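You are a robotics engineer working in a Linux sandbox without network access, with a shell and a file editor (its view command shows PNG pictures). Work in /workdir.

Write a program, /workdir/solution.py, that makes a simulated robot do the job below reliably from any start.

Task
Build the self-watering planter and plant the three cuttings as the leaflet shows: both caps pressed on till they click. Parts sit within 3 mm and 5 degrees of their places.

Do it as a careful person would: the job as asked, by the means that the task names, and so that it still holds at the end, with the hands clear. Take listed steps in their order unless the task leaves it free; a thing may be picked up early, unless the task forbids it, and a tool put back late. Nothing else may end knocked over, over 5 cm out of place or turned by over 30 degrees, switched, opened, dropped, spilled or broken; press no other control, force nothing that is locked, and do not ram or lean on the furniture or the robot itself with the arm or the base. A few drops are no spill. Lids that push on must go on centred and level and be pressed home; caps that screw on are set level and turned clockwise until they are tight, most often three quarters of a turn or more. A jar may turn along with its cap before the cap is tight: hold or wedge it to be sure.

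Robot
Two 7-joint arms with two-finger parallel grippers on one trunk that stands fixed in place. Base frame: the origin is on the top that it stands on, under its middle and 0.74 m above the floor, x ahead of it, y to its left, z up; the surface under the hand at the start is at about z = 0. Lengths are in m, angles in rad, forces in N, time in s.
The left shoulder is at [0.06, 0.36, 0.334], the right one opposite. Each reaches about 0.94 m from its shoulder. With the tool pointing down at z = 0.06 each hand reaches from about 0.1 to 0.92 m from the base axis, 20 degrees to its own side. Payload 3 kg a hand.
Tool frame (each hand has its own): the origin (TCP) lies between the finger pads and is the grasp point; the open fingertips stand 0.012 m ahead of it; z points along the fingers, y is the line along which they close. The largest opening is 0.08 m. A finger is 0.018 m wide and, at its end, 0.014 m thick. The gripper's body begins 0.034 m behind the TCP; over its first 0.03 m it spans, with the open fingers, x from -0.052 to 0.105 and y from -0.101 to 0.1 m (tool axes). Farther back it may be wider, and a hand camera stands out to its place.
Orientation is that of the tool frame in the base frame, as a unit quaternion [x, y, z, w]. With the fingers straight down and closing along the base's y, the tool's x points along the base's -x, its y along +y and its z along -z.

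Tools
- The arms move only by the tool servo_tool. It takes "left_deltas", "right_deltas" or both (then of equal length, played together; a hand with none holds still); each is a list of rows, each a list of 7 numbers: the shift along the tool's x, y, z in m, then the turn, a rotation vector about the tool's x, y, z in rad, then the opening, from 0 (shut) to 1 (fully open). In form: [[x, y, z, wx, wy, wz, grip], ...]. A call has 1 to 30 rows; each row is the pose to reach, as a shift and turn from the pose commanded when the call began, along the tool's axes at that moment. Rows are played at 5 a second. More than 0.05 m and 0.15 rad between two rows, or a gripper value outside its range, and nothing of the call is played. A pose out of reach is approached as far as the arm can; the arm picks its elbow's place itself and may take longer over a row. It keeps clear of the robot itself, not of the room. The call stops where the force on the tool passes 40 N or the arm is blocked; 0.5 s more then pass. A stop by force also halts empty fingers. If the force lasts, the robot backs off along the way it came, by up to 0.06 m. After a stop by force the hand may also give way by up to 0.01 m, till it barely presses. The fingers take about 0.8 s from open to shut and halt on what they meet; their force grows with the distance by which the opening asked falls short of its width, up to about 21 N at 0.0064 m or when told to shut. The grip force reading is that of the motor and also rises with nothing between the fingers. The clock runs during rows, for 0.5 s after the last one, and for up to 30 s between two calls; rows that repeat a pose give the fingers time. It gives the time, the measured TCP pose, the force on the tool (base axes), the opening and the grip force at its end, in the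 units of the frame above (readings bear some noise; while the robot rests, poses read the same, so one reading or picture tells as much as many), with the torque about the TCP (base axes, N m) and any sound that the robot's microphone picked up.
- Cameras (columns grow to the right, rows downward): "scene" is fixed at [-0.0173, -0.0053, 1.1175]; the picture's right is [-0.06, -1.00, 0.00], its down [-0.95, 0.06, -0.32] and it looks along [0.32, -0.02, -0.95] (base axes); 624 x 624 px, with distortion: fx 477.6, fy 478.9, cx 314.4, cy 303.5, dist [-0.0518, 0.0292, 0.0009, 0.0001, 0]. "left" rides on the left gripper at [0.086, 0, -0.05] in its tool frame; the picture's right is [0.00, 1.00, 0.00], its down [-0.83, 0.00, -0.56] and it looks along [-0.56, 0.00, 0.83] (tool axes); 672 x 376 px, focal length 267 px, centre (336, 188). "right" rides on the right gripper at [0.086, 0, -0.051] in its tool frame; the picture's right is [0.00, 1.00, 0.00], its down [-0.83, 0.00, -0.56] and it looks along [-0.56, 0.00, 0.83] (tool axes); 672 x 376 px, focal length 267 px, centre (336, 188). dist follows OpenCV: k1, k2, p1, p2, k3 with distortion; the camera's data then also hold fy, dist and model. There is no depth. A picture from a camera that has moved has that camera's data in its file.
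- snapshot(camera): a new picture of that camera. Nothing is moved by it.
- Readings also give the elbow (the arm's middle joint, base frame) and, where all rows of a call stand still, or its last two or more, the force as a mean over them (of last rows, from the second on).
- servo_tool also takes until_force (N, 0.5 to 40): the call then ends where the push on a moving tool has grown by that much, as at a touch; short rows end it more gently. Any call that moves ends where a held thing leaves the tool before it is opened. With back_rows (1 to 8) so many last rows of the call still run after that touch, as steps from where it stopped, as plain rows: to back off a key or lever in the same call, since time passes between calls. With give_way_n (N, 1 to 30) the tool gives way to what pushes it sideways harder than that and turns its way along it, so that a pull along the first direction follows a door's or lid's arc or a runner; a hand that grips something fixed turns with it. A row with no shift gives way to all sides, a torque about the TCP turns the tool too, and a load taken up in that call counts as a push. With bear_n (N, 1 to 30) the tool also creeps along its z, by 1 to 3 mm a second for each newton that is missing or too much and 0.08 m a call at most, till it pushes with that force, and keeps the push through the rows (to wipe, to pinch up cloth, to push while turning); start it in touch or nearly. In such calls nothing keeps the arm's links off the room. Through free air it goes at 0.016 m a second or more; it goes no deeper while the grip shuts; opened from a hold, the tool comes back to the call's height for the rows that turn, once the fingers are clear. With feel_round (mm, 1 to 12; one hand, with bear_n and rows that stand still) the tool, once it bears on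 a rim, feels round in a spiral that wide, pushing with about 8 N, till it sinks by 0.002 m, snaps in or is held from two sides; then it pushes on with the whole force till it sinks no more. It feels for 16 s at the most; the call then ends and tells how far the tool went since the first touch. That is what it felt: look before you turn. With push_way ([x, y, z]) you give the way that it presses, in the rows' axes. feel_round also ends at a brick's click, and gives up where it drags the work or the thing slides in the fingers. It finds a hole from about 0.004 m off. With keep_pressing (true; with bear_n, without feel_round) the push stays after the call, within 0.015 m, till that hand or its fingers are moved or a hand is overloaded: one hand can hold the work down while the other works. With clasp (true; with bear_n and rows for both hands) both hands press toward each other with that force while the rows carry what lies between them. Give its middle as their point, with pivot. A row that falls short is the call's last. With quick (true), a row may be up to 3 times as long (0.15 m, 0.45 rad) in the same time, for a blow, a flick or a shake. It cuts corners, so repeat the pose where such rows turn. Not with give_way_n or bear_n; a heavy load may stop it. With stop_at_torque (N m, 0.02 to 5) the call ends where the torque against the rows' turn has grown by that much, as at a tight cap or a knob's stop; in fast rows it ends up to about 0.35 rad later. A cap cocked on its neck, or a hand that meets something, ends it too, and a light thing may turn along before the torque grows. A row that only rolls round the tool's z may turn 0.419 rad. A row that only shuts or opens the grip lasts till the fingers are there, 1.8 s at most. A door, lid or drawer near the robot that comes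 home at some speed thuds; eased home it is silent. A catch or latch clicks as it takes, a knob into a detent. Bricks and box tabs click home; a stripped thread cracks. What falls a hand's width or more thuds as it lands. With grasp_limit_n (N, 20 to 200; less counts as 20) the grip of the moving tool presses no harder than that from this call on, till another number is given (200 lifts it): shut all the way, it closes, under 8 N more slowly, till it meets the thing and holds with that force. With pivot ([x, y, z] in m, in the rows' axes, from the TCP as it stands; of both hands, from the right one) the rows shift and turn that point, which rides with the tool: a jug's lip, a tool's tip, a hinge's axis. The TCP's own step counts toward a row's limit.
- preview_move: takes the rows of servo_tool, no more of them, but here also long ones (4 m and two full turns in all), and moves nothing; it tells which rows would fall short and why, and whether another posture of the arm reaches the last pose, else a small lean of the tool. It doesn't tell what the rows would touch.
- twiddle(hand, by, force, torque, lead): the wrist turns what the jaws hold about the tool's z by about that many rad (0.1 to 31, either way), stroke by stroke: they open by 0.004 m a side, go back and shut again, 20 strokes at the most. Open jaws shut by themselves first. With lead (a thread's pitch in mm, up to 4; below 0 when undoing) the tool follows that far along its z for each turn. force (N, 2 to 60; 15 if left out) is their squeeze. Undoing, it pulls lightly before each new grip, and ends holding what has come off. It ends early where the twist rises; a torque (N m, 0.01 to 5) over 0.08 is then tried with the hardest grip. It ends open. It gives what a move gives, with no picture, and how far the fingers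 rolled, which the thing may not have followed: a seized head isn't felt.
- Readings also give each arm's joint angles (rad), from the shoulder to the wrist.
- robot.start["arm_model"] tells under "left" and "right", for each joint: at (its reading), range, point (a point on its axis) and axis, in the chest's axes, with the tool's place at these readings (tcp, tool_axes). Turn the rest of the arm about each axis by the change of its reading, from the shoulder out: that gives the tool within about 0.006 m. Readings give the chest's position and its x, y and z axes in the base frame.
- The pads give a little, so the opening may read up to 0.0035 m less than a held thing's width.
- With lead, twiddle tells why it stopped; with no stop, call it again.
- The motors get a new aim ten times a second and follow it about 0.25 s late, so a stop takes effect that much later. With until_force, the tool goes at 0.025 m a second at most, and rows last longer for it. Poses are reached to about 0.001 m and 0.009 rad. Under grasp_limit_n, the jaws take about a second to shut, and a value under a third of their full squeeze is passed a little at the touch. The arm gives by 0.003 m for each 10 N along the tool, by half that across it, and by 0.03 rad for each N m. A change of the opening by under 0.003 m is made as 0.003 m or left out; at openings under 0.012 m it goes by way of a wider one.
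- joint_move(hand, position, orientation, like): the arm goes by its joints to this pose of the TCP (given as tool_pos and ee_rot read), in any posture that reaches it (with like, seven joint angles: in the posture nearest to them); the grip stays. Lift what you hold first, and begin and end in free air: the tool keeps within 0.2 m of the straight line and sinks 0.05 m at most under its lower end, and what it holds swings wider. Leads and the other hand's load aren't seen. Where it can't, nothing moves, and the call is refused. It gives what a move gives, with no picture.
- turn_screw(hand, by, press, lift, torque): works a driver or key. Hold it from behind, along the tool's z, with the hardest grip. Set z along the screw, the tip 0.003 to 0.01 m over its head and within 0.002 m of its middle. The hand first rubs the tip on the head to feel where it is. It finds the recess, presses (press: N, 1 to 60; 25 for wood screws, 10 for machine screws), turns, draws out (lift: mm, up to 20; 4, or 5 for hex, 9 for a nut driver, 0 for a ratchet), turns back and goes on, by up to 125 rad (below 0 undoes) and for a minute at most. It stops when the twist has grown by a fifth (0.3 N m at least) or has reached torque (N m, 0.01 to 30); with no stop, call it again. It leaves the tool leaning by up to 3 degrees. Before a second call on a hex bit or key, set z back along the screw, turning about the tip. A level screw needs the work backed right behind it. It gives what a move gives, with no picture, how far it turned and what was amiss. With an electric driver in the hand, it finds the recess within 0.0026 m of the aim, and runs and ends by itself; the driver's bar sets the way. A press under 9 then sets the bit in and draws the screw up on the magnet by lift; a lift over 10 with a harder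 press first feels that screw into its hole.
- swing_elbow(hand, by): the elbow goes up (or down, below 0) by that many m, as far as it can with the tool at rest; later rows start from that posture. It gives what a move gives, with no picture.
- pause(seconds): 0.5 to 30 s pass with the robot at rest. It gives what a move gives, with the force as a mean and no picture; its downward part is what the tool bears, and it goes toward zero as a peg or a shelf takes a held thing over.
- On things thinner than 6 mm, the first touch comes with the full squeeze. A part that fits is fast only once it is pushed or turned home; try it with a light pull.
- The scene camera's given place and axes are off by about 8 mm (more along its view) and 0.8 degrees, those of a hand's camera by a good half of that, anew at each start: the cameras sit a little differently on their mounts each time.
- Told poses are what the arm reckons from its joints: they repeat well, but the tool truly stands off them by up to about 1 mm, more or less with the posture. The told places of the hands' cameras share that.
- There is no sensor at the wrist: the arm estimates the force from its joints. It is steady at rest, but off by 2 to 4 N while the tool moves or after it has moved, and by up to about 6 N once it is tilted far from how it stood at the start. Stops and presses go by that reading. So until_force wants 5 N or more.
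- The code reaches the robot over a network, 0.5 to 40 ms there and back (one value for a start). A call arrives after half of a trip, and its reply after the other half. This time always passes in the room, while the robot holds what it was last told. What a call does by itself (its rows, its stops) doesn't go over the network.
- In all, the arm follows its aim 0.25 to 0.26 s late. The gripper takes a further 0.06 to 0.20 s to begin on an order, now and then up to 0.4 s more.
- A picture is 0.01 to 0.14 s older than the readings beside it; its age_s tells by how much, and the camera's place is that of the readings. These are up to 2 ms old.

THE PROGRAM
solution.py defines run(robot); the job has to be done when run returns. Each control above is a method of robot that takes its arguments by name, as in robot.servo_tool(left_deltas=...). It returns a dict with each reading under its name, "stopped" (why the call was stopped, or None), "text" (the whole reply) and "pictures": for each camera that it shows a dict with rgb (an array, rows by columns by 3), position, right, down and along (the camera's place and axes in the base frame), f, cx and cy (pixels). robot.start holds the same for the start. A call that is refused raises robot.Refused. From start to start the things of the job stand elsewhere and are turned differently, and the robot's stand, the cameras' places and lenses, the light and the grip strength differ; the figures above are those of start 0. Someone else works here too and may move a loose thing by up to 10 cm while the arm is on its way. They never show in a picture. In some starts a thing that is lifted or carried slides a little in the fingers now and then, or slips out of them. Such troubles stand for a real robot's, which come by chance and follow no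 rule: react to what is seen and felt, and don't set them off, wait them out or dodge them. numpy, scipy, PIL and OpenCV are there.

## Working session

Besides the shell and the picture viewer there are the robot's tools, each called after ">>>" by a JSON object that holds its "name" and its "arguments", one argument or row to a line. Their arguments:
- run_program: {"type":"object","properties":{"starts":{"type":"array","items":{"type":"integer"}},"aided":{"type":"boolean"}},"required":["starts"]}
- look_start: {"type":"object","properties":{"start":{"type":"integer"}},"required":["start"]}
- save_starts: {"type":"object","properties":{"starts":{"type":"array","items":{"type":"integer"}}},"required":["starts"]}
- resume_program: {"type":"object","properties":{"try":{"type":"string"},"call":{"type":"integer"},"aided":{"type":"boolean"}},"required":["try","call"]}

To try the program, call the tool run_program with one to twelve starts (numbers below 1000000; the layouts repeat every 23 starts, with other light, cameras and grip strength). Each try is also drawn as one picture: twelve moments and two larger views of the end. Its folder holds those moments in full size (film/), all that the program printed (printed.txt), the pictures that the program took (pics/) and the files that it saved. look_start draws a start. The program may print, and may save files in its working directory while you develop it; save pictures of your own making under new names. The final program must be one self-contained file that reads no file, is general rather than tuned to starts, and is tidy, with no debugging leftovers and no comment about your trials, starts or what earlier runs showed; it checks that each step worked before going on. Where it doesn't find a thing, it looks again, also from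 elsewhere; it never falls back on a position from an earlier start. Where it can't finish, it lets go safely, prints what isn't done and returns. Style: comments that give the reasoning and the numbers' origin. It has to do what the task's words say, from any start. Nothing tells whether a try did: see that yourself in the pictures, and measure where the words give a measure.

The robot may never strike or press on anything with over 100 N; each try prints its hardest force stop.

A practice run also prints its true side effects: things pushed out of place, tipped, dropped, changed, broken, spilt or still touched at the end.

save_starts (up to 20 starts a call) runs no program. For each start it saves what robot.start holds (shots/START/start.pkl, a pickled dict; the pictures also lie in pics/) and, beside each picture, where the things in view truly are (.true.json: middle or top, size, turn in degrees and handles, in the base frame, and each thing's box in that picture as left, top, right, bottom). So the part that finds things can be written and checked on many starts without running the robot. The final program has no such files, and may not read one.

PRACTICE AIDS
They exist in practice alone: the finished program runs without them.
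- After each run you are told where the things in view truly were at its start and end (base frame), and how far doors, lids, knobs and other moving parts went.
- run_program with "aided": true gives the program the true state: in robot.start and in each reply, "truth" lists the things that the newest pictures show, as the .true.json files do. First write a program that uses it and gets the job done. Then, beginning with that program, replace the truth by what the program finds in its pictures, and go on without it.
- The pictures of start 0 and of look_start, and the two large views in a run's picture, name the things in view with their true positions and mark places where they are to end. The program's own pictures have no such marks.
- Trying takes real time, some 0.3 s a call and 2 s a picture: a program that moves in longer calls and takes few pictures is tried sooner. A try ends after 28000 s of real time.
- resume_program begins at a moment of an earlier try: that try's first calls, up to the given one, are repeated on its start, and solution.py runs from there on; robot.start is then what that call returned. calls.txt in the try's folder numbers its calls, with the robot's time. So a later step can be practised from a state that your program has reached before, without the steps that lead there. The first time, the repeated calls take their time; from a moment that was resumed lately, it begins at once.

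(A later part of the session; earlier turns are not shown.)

```bash
cd /workdir; export OMP_NUM_THREADS=1 OPENBLAS_NUM_THREADS=1
(./py dev/offjob.py 22 1 3 4 5 6 7 8 9 17 0 2 > /tmp/s1.txt 2>&1 &); (./py dev/offjob.py 12 16 19 20 21 10 11 13 14 15 18 > /tmp/s2.txt 2>&1 &); for i in $(seq 56); do sleep 10; pgrep -f offjob.py >/dev/null || break; done; cat /tmp/s1.txt /tmp/s2.txt
```

```text
22 89s wic:r-10/-10=0.3 wic:r6/6=0.2 wic*:l3/3=8.6(31+0s) wic:r48/-42=2.9(15+0s) dec:l19/19=0.2 cap:l3/3=0.0 pot:l-35/-35=1.4 pot:l23/23=1.4 pot:l16/16=0.5 tub:l35/35=1.7 flo:l-3/-3=0.3 cap:l-21/69=0.8 arc:l38/38=0.5 arc:r6/6=0.0 cut:r-23/-23=1.2 cut:r-21/-21=0.3 cut:l-5/-5=2.2
1 75s wic:r9/9=0.4(12+0s) wic:l-23/-23=1.5 wic:r-17/-17=1.8 cap^:r-29/-29=5.7(16+0s) dec:l21/21=0.2 cap:r8/8=0.1 pot:l33/33=0.9 pot:l28/28=1.0 pot:l8/8=0.4 tub:r0/0=0.4 flo:l-1/-1=0.2 cap:l46/-44=0.6 arc:l41/41=0.5 arc:r-3/-3=0.0 cut:r-26/-26=2.5(10+0s) cut:r6/6=1.8 cut:r28/28=1.1
3 39s wic:r-3/-3=0.1 wic:r12/12=0.4 wic:l-28/-28=2.2 dec:l-1/-1=0.0 cap:l42/42=0.9 pot:r9/9=0.4 pot:l6/6=0.4 pot:l-15/-15=1.0 tub:l-1/-1=0.3 flo:r33/33=1.7 cap:l43/-47=0.7 arc:r-5/-5=0.1 arc:r-5/-5=0.0 cut:r-18/-18=0.3 cut:r45/45=0.7 cut:r34/34=2.3
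4 26s wic:r4/4=0.1 wic:r13/13=0.3 wic:l-15/-15=1.1 dec:l34/34=0.8 cap:r-30/-30=1.4 pot:l23/23=0.7 pot:r-11/-11=0.4 pot:l-5/-5=0.2 tub:l17/17=1.3 flo:l-15/-15=0.8 cap:l46/-44=0.6 arc:r2/2=0.0 arc:r2/2=0.0 cut:r-18/-18=1.0 cut:r10/10=0.2 cut:r37/37=0.4
5 33s wic:r-2/-2=0.2 wic:r-2/-2=0.0 wic:l-13/-13=0.6 dec:l-10/-10=0.0 cap:l-1/-1=0.1 pot:r11/11=0.4 pot:r10/10=0.6 pot:l28/28=1.3 tub:l11/11=1.5 flo:l-1/-1=0.6 cap:l26/-69=2.6(12+0s) arc:r-6/-6=0.1 arc:r3/3=0.0 cut:r-20/-20=0.2 cut:r4/4=0.2 cut:r38/38=0.9
6 44s wic:r0/0=0.2 wic:l-17/-17=0.4 wic:l-23/-23=2.4 dec:l-35/-35=0.6 cap:l35/35=0.5 pot:r5/5=0.7 pot:l8/8=0.4 pot:l0/0=0.3 tub:l-42/-42g1=2.3(12+0s) flo:l-15/-15=1.0 cap:l-8/89=2.0 arc:r-4/-4=0.0 arc:r2/2=0.0 cut:r-18/-18=0.6 cut:l-7/-7=0.9 cut:r-20/-20=0.2
7 41s wic:r2/2=0.2 wic:l-21/-21=2.0(10+0s) wic:l6/6=1.8 dec:l16/16=0.1 cap:r8/8=0.1 pot:l28/28=0.7 pot:r12/12=0.3 pot:r0/0=0.3 tub:r0/0=0.5 flo:l-11/-11=0.8 cap:l42/-48=1.0 arc:r-2/-2=0.0 arc:r5/5=0.0 cut:r55/55=1.2 cut:r49/49=0.6 cut:l38/38=0.5
8 55s wic:r10/10=0.8 wic*:r46/46=2.5(23+1s) wic:r0/0=0.1 wic:l-27/-27=2.7 dec:l2/2=0.1 cap:r12/12=0.2 pot:l7/7=0.2 pot:l13/13=0.5 pot:r6/6=0.5 tub:l0/0=0.9 flo:l25/25=1.4 cap:l44/-46=0.9 arc:r-5/-5=0.1 arc:r2/2=0.0 cut:r44/44=0.5 cut:r3/3=0.1 cut:l53/53=1.5
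9 87s wic:l23/23=1.3 wic:r11/11=0.4 wic:l-22/-22=2.5 dec:l28/28=0.3 cap:r-27/-27=1.3 pot:l-1/-1=0.2 pot:l-8/-8=0.3 pot:l5/5=0.2 cut*:r37/37=0.5(12+1s) tub:r50/50g1=2.7(17+0s) flo:r60/60=1.6 cap*:r-9/-9=2.1(16+0s) cap:l49/-42=0.8 arc:r46/46=0.7 arc:r10/10=0.1 cut:r37/37=0.5 cut:r-7/-7=0.2 cut*:r3/3=1.6 cut:l-14/-14=0.5
17 66s wic:r-1/-1=0.2 wic:r6/6=0.1 tub*:r62/62=1.3(11+0s) wic*:r59/59=4.3(19+0s) wic:l3/3=0.2 dec:l1/1=0.0 cap:l-2/-2=0.0 pot:r-4/-4=0.7 pot:r8/8=0.8 pot:l15/15=0.4 tub:l0/0=0.3 flo:r44/44=1.7 cap:r-31/62=1.7 arc:r8/8=0.1 arc:r-2/-2=0.0 cut:r-21/-21=0.3 cut:r0/0=0.2 cut:r48/48=2.0
12 132s wic:r5/5=0.2(10+0s) wic:r12/12=0.3(9+0s) wic*:l12/45=3.3(61+0s) wic:l7/7=0.1 dec:l-4/-4=0.0 cap:l45/45=1.5 pot:l-8/-8=0.4 pot:l-1/-1=0.3 pot:l19/19=0.9 tub:l-14/-14=1.3 flo:l-25/-25=1.3 cap*:r19/19=4.6(28+0s) cap:l41/-49=0.7 arc:r-1/-1=0.1 arc:r-8/-8=0.0 cut:r-11/-11=0.9 cut:r-18/-18=0.2 cut:r38/38=0.4
16 56s wic:r8/8=0.4 wic:r15/15=0.4 wic:r4/4=1.3 dec:l25/25=0.2 cap:l46/46=1.4 pot:l34/34=0.7 pot:l17/17=0.5 pot:r3/3=0.7 tub:l-2/-2=1.0 flo:l-6/-6=1.0 cap*:r-21/-21=3.9(33+0s) cap:l48/-43=0.7 arc:r-1/-1=0.0 arc:r8/8=0.0 cut:r-16/-16=0.6 cut:r-7/-7=0.2 cut:r38/38=0.5
19 78s wic:r-1/-1=0.1 wic:r-20/-20=0.2 wic*:r48/48=1.8(22+0s) wic:r0/0=0.1 dec:l1/1=0.1 cap:r32/32=0.7 pot:r6/6=0.4 pot:l12/12=0.4 pot:r9/9=0.3 tub:r55/55g1=1.6(9+0s) flo:l26/26=1.4 cap*:r27/27=2.9(19+0s) cap:l46/-44=0.6 arc:r-4/-4=0.1 arc:r5/5=0.0 cut:r-18/-18=0.3 cut:l-8/-8=0.4 cut:r37/37=0.4
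20 47s wic:r14/14=0.6 wic:r16/16=0.4 wic:r1/1=0.3 dec:l24/24=0.2 cap:l3/3=0.1 pot:l-30/-30=1.1 pot:r1/1=0.7 pot:l10/10=1.1 tub:l24/24=1.9 flo:l0/0=0.3 cap*:l15/15=4.6(14+0s) cap:r37/-53=0.7 arc:l40/40=0.4 arc:r10/10=0.1 cut:r-22/-22=0.8 cut:r-1/-1=0.2 cut:r37/37=0.4
21 37s wic:l-3/-3=1.4 wic:r-11/-11=0.8 wic:r23/23=1.4 dec:l4/4=0.1 cap:r-25/-25=0.4 pot:r3/3=0.2 pot:l-3/-3=0.2 pot:r25/25=1.5 tub:l-16/-16=1.4 flo:r38/38=1.8 cap:l52/-39=2.0 arc:r-7/-7=0.1 arc:r7/7=0.0 cut:l-19/-19=0.3 cut:r-6/-6=1.5 cut:r54/54=1.9
10 66s wic:r12/12=0.6 wic:l20/20=1.3 wic:l12/12=0.6 dec*:l22/22=3.3(10+0s) dec:l23/23=0.2 cap:l15/15=0.1 pot:l-38/-38=1.4 pot:l26/26=1.4 pot:r9/9=2.2 tub:r1/1=0.3 flo:l1/1=0.3 cap:l-11/84=1.1 arc:l39/39=0.4 arc:r5/5=0.0 cut:r-20/-20=0.7(8+0s) cut:r-6/-6=0.3 cut:r30/30=1.0
11 32s wic:r8/8=0.2 wic:r7/7=0.2 wic:r-16/-16=0.6 dec:l4/4=0.0 cap:l-12/-12=0.2 pot:r3/3=0.3 pot:l17/17=0.6 pot:r11/11=0.4 tub:r-3/-3=0.6 flo:l14/14=0.8 cap:l44/-46=0.8 arc:r3/3=0.1 arc:r5/5=0.0 cut:r39/39=1.1 cut:r23/23=0.2 cut*:r67/67=2.7 cut:r-18/-18=0.3
13 28s wic:r12/12=0.4 wic:l10/10=0.1 wic:l-19/-19=1.4 dec:l38/38=0.8 cap:l8/8=0.1 pot:l-29/-29=0.8 pot:l10/10=0.7 pot:r-3/-3=0.4 tub:l-4/-4=1.0 flo:l-4/-4=0.6 cap:r-28/63=1.5 arc:r3/3=0.0 arc:r-3/-3=0.0 cut:r46/46=1.3 cut:r40/40=0.6 cut:r36/36=0.6
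14 56s wic:r2/2=0.1(10+0s) wic:r24/24=1.8(10+0s) cut*:r-54/-54=0.9(9+0s) wic:l-32/-32=1.8 dec:l-30/-30=0.2 cap:l-4/-4=0.0 pot:l28/28=0.8 pot:r4/4=0.4 pot:l2/2=0.2 tub:r4/4=0.7 flo:l-1/-1=0.6 cap:l40/-50=0.8 arc:r4/4=0.1 arc:r-7/-7=0.0 cut:r-21/-21=0.3 cut:r7/7=0.2 cut:r-17/-17=0.4
```

```bash
cd /workdir; ls -la . src dev; wc -l src/*; tail -n 5 /tmp/s1.txt /tmp/s2.txt
```

```text
.:
total 116
drwxr-xr-x  8 agent agent  4096 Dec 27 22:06 .
drwxr-xr-x 22 root  root   4096 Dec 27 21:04 ..
-rwxr-xr-x  1 agent agent   335 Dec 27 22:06 build
drwxr-xr-x  2 agent agent  4096 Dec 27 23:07 dev
drwxr-xr-x  2 agent agent  4096 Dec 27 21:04 pics
-rwxr-xr-x  1 agent agent    66 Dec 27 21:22 py
drwxr-xr-x 35 agent agent  4096 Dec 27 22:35 runs
drwxr-xr-x 30 agent agent  4096 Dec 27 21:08 shots
-rw-r--r--  1 agent agent 67919 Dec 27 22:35 solution.py
drwxr-xr-x  2 agent agent  4096 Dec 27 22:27 src
drwxr-xr-x  3 agent agent  4096 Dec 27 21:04 start0
-rw-r--r--  1 agent agent   782 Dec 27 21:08 tab.py

dev:
total 136
drwxr-xr-x 2 agent agent 4096 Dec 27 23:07 .
drwxr-xr-x 8 agent agent 4096 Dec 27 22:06 ..
-rw-r--r-- 1 agent agent 2577 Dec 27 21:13 base.py
-rw-r--r-- 1 agent agent  286 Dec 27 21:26 cal8.pkl
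-rw-r--r-- 1 agent agent  450 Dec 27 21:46 cal8b.pkl
-rw-r--r-- 1 agent agent  831 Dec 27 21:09 e1.py
-rw-r--r-- 1 agent agent 2014 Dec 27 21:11 e2.py
-rw-r--r-- 1 agent agent 1919 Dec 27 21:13 e3.py
-rw-r--r-- 1 agent agent 2001 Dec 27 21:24 e4.py
-rw-r--r-- 1 agent agent 2708 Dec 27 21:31 e5.py
-rw-r--r-- 1 agent agent 3123 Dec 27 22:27 hooks.py
-rw-r--r-- 1 agent agent 1630 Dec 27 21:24 kin.py
-rw-r--r-- 1 agent agent 1010 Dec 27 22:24 layouts.py
-rw-r--r-- 1 agent agent  183 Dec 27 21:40 load.py
-rw-r--r-- 1 agent agent 1146 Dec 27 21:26 m1.py
-rw-r--r-- 1 agent agent 2046 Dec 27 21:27 m2.py
-rw-r--r-- 1 agent agent 1029 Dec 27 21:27 m3.py
-rw-r--r-- 1 agent agent 1387 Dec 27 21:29 m4.py
-rw-r--r-- 1 agent agent  947 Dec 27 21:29 m5.py
-rw-r--r-- 1 agent agent 2082 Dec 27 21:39 m6.py
-rw-r--r-- 1 agent agent  585 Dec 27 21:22 mont.py
-rw-r--r-- 1 agent agent 2022 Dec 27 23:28 offjob.py
-rw-r--r-- 1 agent agent 1372 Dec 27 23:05 offline.py
-rw-r--r-- 1 agent agent 1264 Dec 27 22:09 oldviews.py
-rw-r--r-- 1 agent agent 1909 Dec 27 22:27 r_aided.py
-rw-r--r-- 1 agent agent 1470 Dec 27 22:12 r_survey.py
-rw-r--r-- 1 agent agent 1427 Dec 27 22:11 rv.py
-rw-r--r-- 1 agent agent  965 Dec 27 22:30 show.py
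-rw-r--r-- 1 agent agent 2372 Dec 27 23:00 study.py
-rw-r--r-- 1 agent agent  843 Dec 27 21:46 t1.py
-rw-r--r-- 1 agent agent 1735 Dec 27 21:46 t2.py
-rw-r--r-- 1 agent agent  639 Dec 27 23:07 truth.py
-rw-r--r-- 1 agent agent 3009 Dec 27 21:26 vis0.py
-rw-r--r-- 1 agent agent 1445 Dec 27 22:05 why.py

src:
total 92
drwxr-xr-x 2 agent agent  4096 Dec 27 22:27 .
drwxr-xr-x 8 agent agent  4096 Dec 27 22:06 ..
-rw-r--r-- 1 agent agent  3271 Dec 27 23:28 a_head.py
-rw-r--r-- 1 agent agent 11443 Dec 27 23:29 b_shapes.py
-rw-r--r-- 1 agent agent 10598 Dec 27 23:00 c_arm.py
-rw-r--r-- 1 agent agent 25886 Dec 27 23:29 d_plan.py
-rw-r--r-- 1 agent agent 10113 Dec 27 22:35 e_view.py
-rw-r--r-- 1 agent agent  2447 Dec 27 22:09 g_crew.py
-rw-r--r-- 1 agent agent  8437 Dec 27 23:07 h_job.py
  103 src/a_head.py
  217 src/b_shapes.py
  203 src/c_arm.py
  468 src/d_plan.py
  181 src/e_view.py
   52 src/g_crew.py
  161 src/h_job.py
 1385 total
==> /tmp/s1.txt <==
8 55s wic:r10/10=0.8 wic*:r46/46=2.5(23+1s) wic:r0/0=0.1 wic:l-27/-27=2.7 dec:l2/2=0.1 cap:r12/12=0.2 pot:l7/7=0.2 pot:l13/13=0.5 pot:r6/6=0.5 tub:l0/0=0.9 flo:l25/25=1.4 cap:l44/-46=0.9 arc:r-5/-5=0.1 arc:r2/2=0.0 cut:r44/44=0.5 cut:r3/3=0.1 cut:l53/53=1.5
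9 87s wic:l23/23=1.3 wic:r11/11=0.4 wic:l-22/-22=2.5 dec:l28/28=0.3 cap:r-27/-27=1.3 pot:l-1/-1=0.2 pot:l-8/-8=0.3 pot:l5/5=0.2 cut*:r37/37=0.5(12+1s) tub:r50/50g1=2.7(17+0s) flo:r60/60=1.6 cap*:r-9/-9=2.1(16+0s) cap:l49/-42=0.8 arc:r46/46=0.7 arc:r10/10=0.1 cut:r37/37=0.5 cut:r-7/-7=0.2 cut*:r3/3=1.6 cut:l-14/-14=0.5
17 66s wic:r-1/-1=0.2 wic:r6/6=0.1 tub*:r62/62=1.3(11+0s) wic*:r59/59=4.3(19+0s) wic:l3/3=0.2 dec:l1/1=0.0 cap:l-2/-2=0.0 pot:r-4/-4=0.7 pot:r8/8=0.8 pot:l15/15=0.4 tub:l0/0=0.3 flo:r44/44=1.7 cap:r-31/62=1.7 arc:r8/8=0.1 arc:r-2/-2=0.0 cut:r-21/-21=0.3 cut:r0/0=0.2 cut:r48/48=2.0
0 46s wic:r14/14=0.4 wic:r-2/-2=1.4(11+0s) wic:l-15/-15=2.0 dec:l-10/-10=0.1 cap:r23/23=0.3 pot:l-27/-27=0.9 pot:l9/9=0.5 pot:r11/11=0.5 tub:r0/0=1.3 flo:l14/14=0.7 cap:l47/-43=0.6 arc:r6/6=0.0 arc:r7/7=0.0 cut:r63/63=1.4 cut:r-17/-17=0.3 cut:r34/34=1.0
2 35s wic:r-21/-21=0.9 wic:r7/7=0.2 wic:l-26/-26=1.3 dec:l-21/-21=0.2 cap:l-9/-9=0.1 pot:l33/33=1.2 pot:l34/34=1.1 pot:l10/10=0.4 tub:r-30/-30=1.5 flo:l-2/-2=0.3 cap:l47/-43=0.6 arc:l41/41=0.6 arc:r1/1=0.0 cut:r-21/-21=1.0 cut:r-5/-5=1.0 cut:r35/35=0.4

==> /tmp/s2.txt <==
11 32s wic:r8/8=0.2 wic:r7/7=0.2 wic:r-16/-16=0.6 dec:l4/4=0.0 cap:l-12/-12=0.2 pot:r3/3=0.3 pot:l17/17=0.6 pot:r11/11=0.4 tub:r-3/-3=0.6 flo:l14/14=0.8 cap:l44/-46=0.8 arc:r3/3=0.1 arc:r5/5=0.0 cut:r39/39=1.1 cut:r23/23=0.2 cut*:r67/67=2.7 cut:r-18/-18=0.3
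13 28s wic:r12/12=0.4 wic:l10/10=0.1 wic:l-19/-19=1.4 dec:l38/38=0.8 cap:l8/8=0.1 pot:l-29/-29=0.8 pot:l10/10=0.7 pot:r-3/-3=0.4 tub:l-4/-4=1.0 flo:l-4/-4=0.6 cap:r-28/63=1.5 arc:r3/3=0.0 arc:r-3/-3=0.0 cut:r46/46=1.3 cut:r40/40=0.6 cut:r36/36=0.6
14 56s wic:r2/2=0.1(10+0s) wic:r24/24=1.8(10+0s) cut*:r-54/-54=0.9(9+0s) wic:l-32/-32=1.8 dec:l-30/-30=0.2 cap:l-4/-4=0.0 pot:l28/28=0.8 pot:r4/4=0.4 pot:l2/2=0.2 tub:r4/4=0.7 flo:l-1/-1=0.6 cap:l40/-50=0.8 arc:r4/4=0.1 arc:r-7/-7=0.0 cut:r-21/-21=0.3 cut:r7/7=0.2 cut:r-17/-17=0.4
15 80s wic:l2/2=0.2 wic:r16/16=0.6 wic*:l43/43=5.5(32+0s) wic:l4/4=0.0 dec:l-2/-2=0.0 cap:r30/30=0.4 pot:l-1/-1=0.2 pot:r18/18=1.2 pot:l-2/-2=0.2 tub:r45/45g1=1.9(8+0s) flo:r43/43=1.4 cap:r-6/85=1.5 arc:r-5/-5=0.1 arc:r16/16=0.1 cut:r39/39=0.4 cut:r-14/-14=1.5 cut*:r1/1=1.3 cut:l-21/-21=0.4
18 61s wic:l-11/-11=0.6 wic:r11/11=0.2 wic*:r46/46=3.6(23+0s) wic:r1/1=0.1 dec:l7/7=0.1 cap:l51/51=2.5(9+0s) pot:l15/15=0.6 pot:r15/15=0.3 pot:r6/6=0.4 tub:r18/18=1.3 flo:l26/26=1.5 cap:r-28/63=1.2 arc:r3/3=0.0 arc:r2/2=0.0 cut:r32/32=1.2 cut:r48/48=0.6 cut:r37/37=0.5
```

```bash
cd /workdir; cat src/a_head.py src/b_shapes.py
```

```text
"""Builds the self-watering planter of the leaflet with two arms and their hand cameras.

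The hands first photograph the whole table, calibrate their cameras on the trough and find
every part. Then the parts go in one by one, in the leaflet's order. Each is measured again from
close by, gripped, measured in the fingers, fed into its place with a force stop, and looked at
once it is released. A part that lies on its side, or that cannot be taken the way it has to go
in, is first stood on a free spot of the table.

Lengths are in m and angles in rad, except where a number is multiplied by MM or DEG. A pose is a
4 x 4 matrix. The parts' measures were taken from pictures of the parts.
"""
from functools import lru_cache

import cv2
import numpy as np
from scipy.ndimage import gaussian_filter1d
from scipy.spatial import ConvexHull, cKDTree
from scipy.spatial.distance import cdist
from scipy.spatial.transform import Rotation

MM = 0.001
DEG = np.pi / 180
UP = np.array([0.0, 0.0, 1.0])


class Trouble(Exception):
    """A step did not go as planned. The caller looks again and tries anew."""


# ----------------------------------------------------------------------------- poses

def pose_of(position=(0, 0, 0), rotation=None):
    pose = np.eye(4)
    pose[:3, 3] = position
    if rotation is not None:
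        pose[:3, :3] = rotation
    return pose


def turn(x=0.0, y=0.0, z=0.0):
    """The pose that turns by this rotation vector."""
    return pose_of(rotation=cv2.Rodrigues(np.array([x, y, z], float))[0])


def turns_about(axis, angles):
    """The poses that turn by these angles about x (0), y (1) or z (2)."""
    poses = np.tile(np.eye(4), (len(angles), 1, 1))
    i, j = (axis + 1) % 3, (axis + 2) % 3
    poses[:, i, i] = poses[:, j, j] = np.cos(angles)
    poses[:, j, i], poses[:, i, j] = np.sin(angles), -np.sin(angles)
    return poses


def moved(pose, by):
    """The pose (or poses) shifted along the base axes."""
    pose = pose.copy()
    pose[..., :3, 3] += by
    return pose


def placed(pose, points):
    return np.asarray(points) @ pose[:3, :3].T + pose[:3, 3]


def inverse(pose):
    back = np.zeros_like(pose)
    back[..., :3, :3] = pose[..., :3, :3].swapaxes(-1, -2)
    back[..., :3, 3:] = -back[..., :3, :3] @ pose[..., :3, 3:]
    back[..., 3, 3] = 1
    return back


def rotation_vector(rotation):
    return Rotation.from_matrix(rotation).as_rotvec()


def unit(vector):
    vector = np.asarray(vector, float)
    return vector / np.maximum(np.linalg.norm(vector, axis=-1, keepdims=True), 1e-12)


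def yaw_of(pose):
    return np.arctan2(pose[1, 0], pose[0, 0])


def tilt_of(pose):
    return np.arccos(np.clip(pose[2, 2], -1, 1))


def wrapped(angle):
    return (angle + np.pi) % (2 * np.pi) - np.pi


def between(a, b, share):
    """The pose that lies this share of the way from a to b."""
    twist = rotation_vector(a[:3, :3].T @ b[:3, :3])
    return moved(a @ turn(*(twist * share)), (b[:3, 3] - a[:3, 3]) * share)


def tool_pose(position, yaw=0.0, pitch=0.0):
    """Fingers down, the camera toward -x; then pitched about the line along which the fingers
    close (above 0 the camera rises over the TCP), and turned about the vertical."""
    return pose_of(position) @ turn(z=yaw) @ turn(y=pitch + np.pi)


# ----------------------------------------------------------------------------- the things' shapes

def ring(radius, middle, count=40):
    angles = np.arange(count) * 2 * np.pi / count
    return np.c_[radius * np.cos(angles), radius * np.sin(angles), np.zeros(count)] + middle


class Piece:
    """A convex piece of a thing, given by its corners in mm."""

    def __init__(self, corners, colour=None):
        self.corners = np.asarray(corners, float) * MM
        self.colour = colour
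        hull = ConvexHull(self.corners)
        self.faces = np.unique(hull.equations.round(5), axis=0)
        # Points over the surface, about 6 mm apart, for keeping clear of it.
        skin = []
        for triangle in self.corners[hull.simplices]:
            count = int(np.linalg.norm(triangle - triangle[[1, 2, 0]], axis=1).max() / 0.005) + 1
            i, j = np.triu_indices(count + 1)
            skin.append(np.c_[i, j - i, count - j] / count @ triangle)
        skin = np.vstack([self.corners, *skin])
        self.skin = skin[np.unique((skin / 0.006).round(), axis=0, return_index=True)[1]]

    def span(self, start, ends):
        """Where the lines from start (0) through ends (1) enter and leave the piece. A line
        that misses it leaves before it enters."""
        heights = self.faces[:, :3] @ start + self.faces[:, 3]
        rates = (ends - start) @ self.faces[:, :3].T
        meets = -heights / np.where(np.abs(rates) < 1e-12, 1e-12, rates)
        return (np.where(rates < 0, meets, -np.inf).max(1),
                np.where(rates >= 0, meets, np.inf).min(1))


def lathed(*profile, at=(0, 0), colour=None):
    """A round piece from its (height, radius) pairs."""
    return Piece(np.vstack([ring(radius, [*at, height]) for height, radius in profile]), colour)


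def block(xs, ys, zs):
    return Piece([[x, y, z] for x in xs for y in ys for z in zs])


def rod(start, end, radius):
    way = unit(np.subtract(end, start))
    across = np.array([[way[2], 0, -way[0]], [0, 1, 0], way])     # rods lie in the x-z plane
    section = ring(radius, [0, 0, 0], 20) @ across
    return Piece(np.vstack([section + start, section + end]))


def leaf(stalk, tip):
    """A heart-shaped leaf, 30 mm wide near its stalk."""
    stalk, tip = np.array(stalk, float), np.array(tip, float)
    aside = 15 * unit(np.cross(UP, tip - stalk))
    blade = [stalk + share * (tip - stalk) + side * width * aside + rise * UP
             for share, width, rise in ((0.08, 0.8, 0), (0.3, 1, 2), (0.65, 0.65, 1))
             for side in (-1, 1)]
    return Piece([stalk, tip, *blade], "leaf")


def circle_mark(middle, radius, brighter):
    """A sharp round edge on a level face: its points, outward directions, and on which side it
    is brighter (1 inside, -1 outside, 0 unknown)."""
    count = int(np.clip(3 * radius, 20, 48))
    return ring(radius, middle, count) * MM, ring(1, [0, 0, 0], count), np.full(count, brighter)


def line_mark(start, end, outward, count):
    return np.linspace(start, end, count) * MM, np.tile(outward, (count, 1)), np.ones(count)


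class Grip:
    """A place to hold a thing by: a rod of this width through a point (mm). The pads' middles may
    lie up to leeway (mm, back and forth) along the rod from there. They close across the rod from
    any side or, where it is flat, along closing. Second-best grips have a cost."""

    def __init__(self, point, width, leeway, along=UP, closing=None, cost=0.0):
        self.point, self.width, self.leeway = np.array(point) * MM, width * MM, np.array(leeway) * MM
        self.flat, self.cost = closing is not None, cost
        across = closing if self.flat else (0, 1, 0)
        self.frame = pose_of(self.point, np.array([np.cross(across, along), across, along]).T)

    def holds(self, side, lean, along, across):
        """The thing's poses in the tool frame, and their costs, for numbers from 0 to 1: from
        which side the pads close, how the fingers lean about that line, and how far off the best
        spot the pads lie. They are 18 mm square, with their middles 2 mm ahead of the TCP."""
        side = 2 * np.pi * (np.floor(2 * side) / 2 if self.flat else side)
        lean, along, across = 2 * np.pi * lean, 2 * along - 1, 2 * across - 1
        brink = 0.007 * (np.abs(np.cos(lean)) + np.abs(np.sin(lean)))       # 2 mm inside their edge
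        shifts = np.c_[brink * across, 0 * across, np.abs(along) * self.leeway[(along > 0).astype(int)]]
        pads = turns_about(2, side) @ moved(turns_about(1, lean), shifts)
        off = 0.6 * along ** 2 + across ** 2
        return inverse(self.frame @ pads @ pose_of([0, 0, -0.002])), self.cost + 0.7 * off + 0.6 * off ** 2


def end_grip(length):
    """A short round thing that lies can be taken by its two ends."""
    return Grip((0, 0, length / 2), length, (-4, 4), along=(1, 0, 0), closing=UP, cost=1)


class Shape:
    """A kind of thing. Its frame has z up and its origin under its middle as it stands.

    grips lists the best first. turns counts the ways that it may be turned about z in its place;
    0 for any way. A thing that is not outlined is measured by its marks alone.
    """

    def __init__(self, name, colour, pieces, marks=(), grips=(), turns=0, outlined=True):
        self.name, self.colour, self.pieces = name, colour, pieces
        self.marks = [np.concatenate(column) for column in zip(*marks)]
        self.grips, self.turns = grips, turns
        self.body = [piece for piece in pieces if piece.colour != "leaf"]
        self.outlined = self.body if outlined else []
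        self.corners = np.vstack([piece.corners for piece in self.body])
        self.skin = np.vstack([piece.skin for piece in pieces])
        self.height = self.corners[:, 2].max()
        self.radius = np.linalg.norm(self.corners[:, :2], axis=1).max()
        self.middle = np.array([0, 0, self.height / 2])
        # A part stands safely on the table if it is at least a sixth as wide as it is tall.
        self.stands = bool(grips) and np.ptp(self.corners[:, :2], axis=0).min() > self.height / 6
        self.extent = np.linalg.norm(self.skin - self.middle, axis=1).max()


class Thing:
    def __init__(self, shape, pose):
        self.shape, self.pose = shape, pose
        self.held = False
        self.fitted = False     # sits in its place in the planter

    @property
    def middle(self):
        return placed(self.pose, self.shape.middle)

    @property
    def standing(self):
        return bool(tilt_of(self.pose) < 0.3)

    def set_down(self, spot, upright):
        """Its pose when set down on the spot, by the least turn: upright, or else on its side."""
        tilt = tilt_of(self.pose)
        wanted = 0 if upright else tilt if abs(tilt - np.pi / 2) < 0.3 else np.pi / 2
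        hinge = unit(np.cross(UP, self.pose[:3, 2]) + [1e-6, 0, 0])
        pose = turn(*hinge * (wanted - tilt)) @ moved(self.pose, -self.middle)
        return moved(pose, spot - placed(pose, self.shape.corners)[:, 2].min() * UP)


# Places in the frame of the trough or the deck (mm): x runs toward the end with the gauge.
POT_PLACES = [(-115, -8), (-25, -8), (65, -8)]
GAUGE_PLACE = (140, -28)
FILLER_PLACE = (140, 28)
ARCH_PLACES = [(-105, 46), (35, 46)]
ARCH_SOCKETS = [(x + leg, y) for x, y in ARCH_PLACES for leg in (-45, 45)]

TROUGH_BOTTOM = 5
TROUGH = Shape("trough", "grey", [
    block((-180, 180), (-62.5, -57), (0, 60)), block((-180, 180), (57, 62.5), (0, 60)),
    block((-180, -174.5), (-57, 57), (0, 60)), block((174.5, 180), (-57, 57), (0, 60)),
    *[lathed((0, 11), (20, 11), at=place) for place in POT_PLACES]], marks=[
    *[circle_mark((*place, 20), 11.2, 1) for place in POT_PLACES],
    *[circle_mark((*place, 20), 6.4, -1) for place in POT_PLACES],
    circle_mark((*GAUGE_PLACE, 18), 17.2, 1), circle_mark((*GAUGE_PLACE, 18), 11.6, -1)], outlined=False)

DECK_TOP = 12       # over the lower edge of the lip that drops into the trough
DECK = Shape("deck", "white", [
    block((-180, 180), (-62.5, 62.5), (8, DECK_TOP)), block((-173, 173), (-56, 56), (0, 8)),
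    block((16, 24), (-33, 17), (DECK_TOP, 36)),
    lathed((DECK_TOP, 10.5), (25, 10.5), at=FILLER_PLACE),
    *[lathed((DECK_TOP, 8), (32, 8), at=place) for place in ARCH_SOCKETS]], marks=[
    *[line_mark((-176, side * 62.5, DECK_TOP), (176, side * 62.5, DECK_TOP), (0, side, 0), 60)
      for side in (-1, 1)],
    *[line_mark((side * 180, -59, DECK_TOP), (side * 180, 59, DECK_TOP), (side, 0, 0), 24)
      for side in (-1, 1)],
    *[circle_mark((*place, DECK_TOP), 24, -1) for place in POT_PLACES],
    circle_mark((*GAUGE_PLACE, DECK_TOP), 11.5, -1), circle_mark((*FILLER_PLACE, 25), 6.5, -1),
    *[circle_mark((*place, 32), 4.3, -1) for place in ARCH_SOCKETS]],
    grips=[Grip((20, -3, 27), 8, (-2, 6), closing=(1, 0, 0))], turns=1, outlined=False)

WICK = Shape("wick", "cream", [lathed((0, 5), (1, 6), (35, 6), (36, 5))],
             marks=[circle_mark((0, 0, 36), 5.2, 0)],
             grips=[Grip((0, 0, 29), 12, (-11, 10)), end_grip(36)])
FILLER_CAP = Shape("filler cap", "blue", [lathed((0, 16), (18, 16), (19.4, 15.4), (20, 14))],
                   grips=[Grip((0, 0, 14), 32, (-4, 7)), end_grip(20)])
POT = Shape("pot", "clay", [lathed((0, 20), (26, 23.5)), lathed((26, 28), (40, 28))],
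            marks=[circle_mark((0, 0, 40), 24.5, -1)],
            grips=[Grip((0, 0, 38), 56, (-5, 5))])
# The tube is held just under its collar, where the pads lie on it over their whole height.
TUBE = Shape("gauge tube", "green", [lathed((0, 10), (1, 11), (95, 11)), lathed((82, 14), (86, 14))],
             marks=[circle_mark((0, 0, 95), 8, -1)],
             grips=[Grip((0, 0, 70), 22, (-20, 1)), Grip((0, 0, 86), 28, (-2, 3), cost=0.7)])
FLOAT = Shape("gauge float", "red", [
    lathed((0, 5), (2, 7), (30, 7), (35, 2.6)), lathed((35, 2.6), (83, 2.6)),
    lathed((83, 2.6), (87, 6), (102, 6), (105, 4))],
    grips=[Grip((0, 0, 103), 12, (-8, 3)), Grip((0, 0, 20), 14, (-6, 6), cost=1)])
GAUGE_CAP = Shape("gauge cap", "clear", [lathed((0, 15), (34, 15), (36, 14.5), (37.5, 13), (38, 11))],
                  grips=[Grip((0, 0, 23), 30, (-8, 10)), end_grip(38)])
ARCH_LINE = [(-45, 0, 0), *[(-45 * np.cos(a), 0, 126 + 45 * np.sin(a))
                            for a in np.linspace(0, np.pi, 11)], (45, 0, 0)]
ARCH = Shape("cane arch", "cane", [rod(a, b, 4) for a, b in zip(ARCH_LINE, ARCH_LINE[1:])], grips=[
    Grip((0, 0, 170), 8, (-2, 2), along=(1, 0, 0), closing=(0, 1, 0)),
    *[Grip((x, 0, 110), 8, (-30, 10), cost=1) for x in (-45, 45)]], turns=2)
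CUTTING = Shape("cutting", "brown", [
    lathed((0, 15), (2, 16), (34, 19)), lathed((34, 5.8), (119, 5.8), (120, 5)),
    leaf((5, 1, 55), (36, 4, 72)), leaf((-6, -2, 67), (-35, -12, 90))],
    grips=[Grip((0, 0, 110), 12, (-8, 9))], turns=1)

# The board has recesses, 15 mm deep, for wicks, float, tube and cuttings, and four sockets.
BOARD_TOP = 20
RECESSES = [(-90, -95, 6.5), (-45, -95, 6.5), (0, -95, 6.5), (45, -95, 7.5), (95, -95, 11.5),
            (-85, -10, 17.7), (0, -10, 17.7), (85, -10, 17.7)]
BOARD = Shape("parts board", "wood", [
    block((-125, 125), (-115, 115), (0, BOARD_TOP)),
    *[lathed((BOARD_TOP, 7.5), (30, 7.5), at=(x, 85)) for x in (-107.5, -17.5, 17.5, 107.5)]],
    marks=[circle_mark((x, y, BOARD_TOP), radius, -1) for x, y, radius in RECESSES])
LEAFLET = Shape("leaflet", "white", [Piece([[x, y, z] for x in (-210, 210) for y, z in (
    (-96, 0), (96, 0), (54, 265), (60, 262))])])
```

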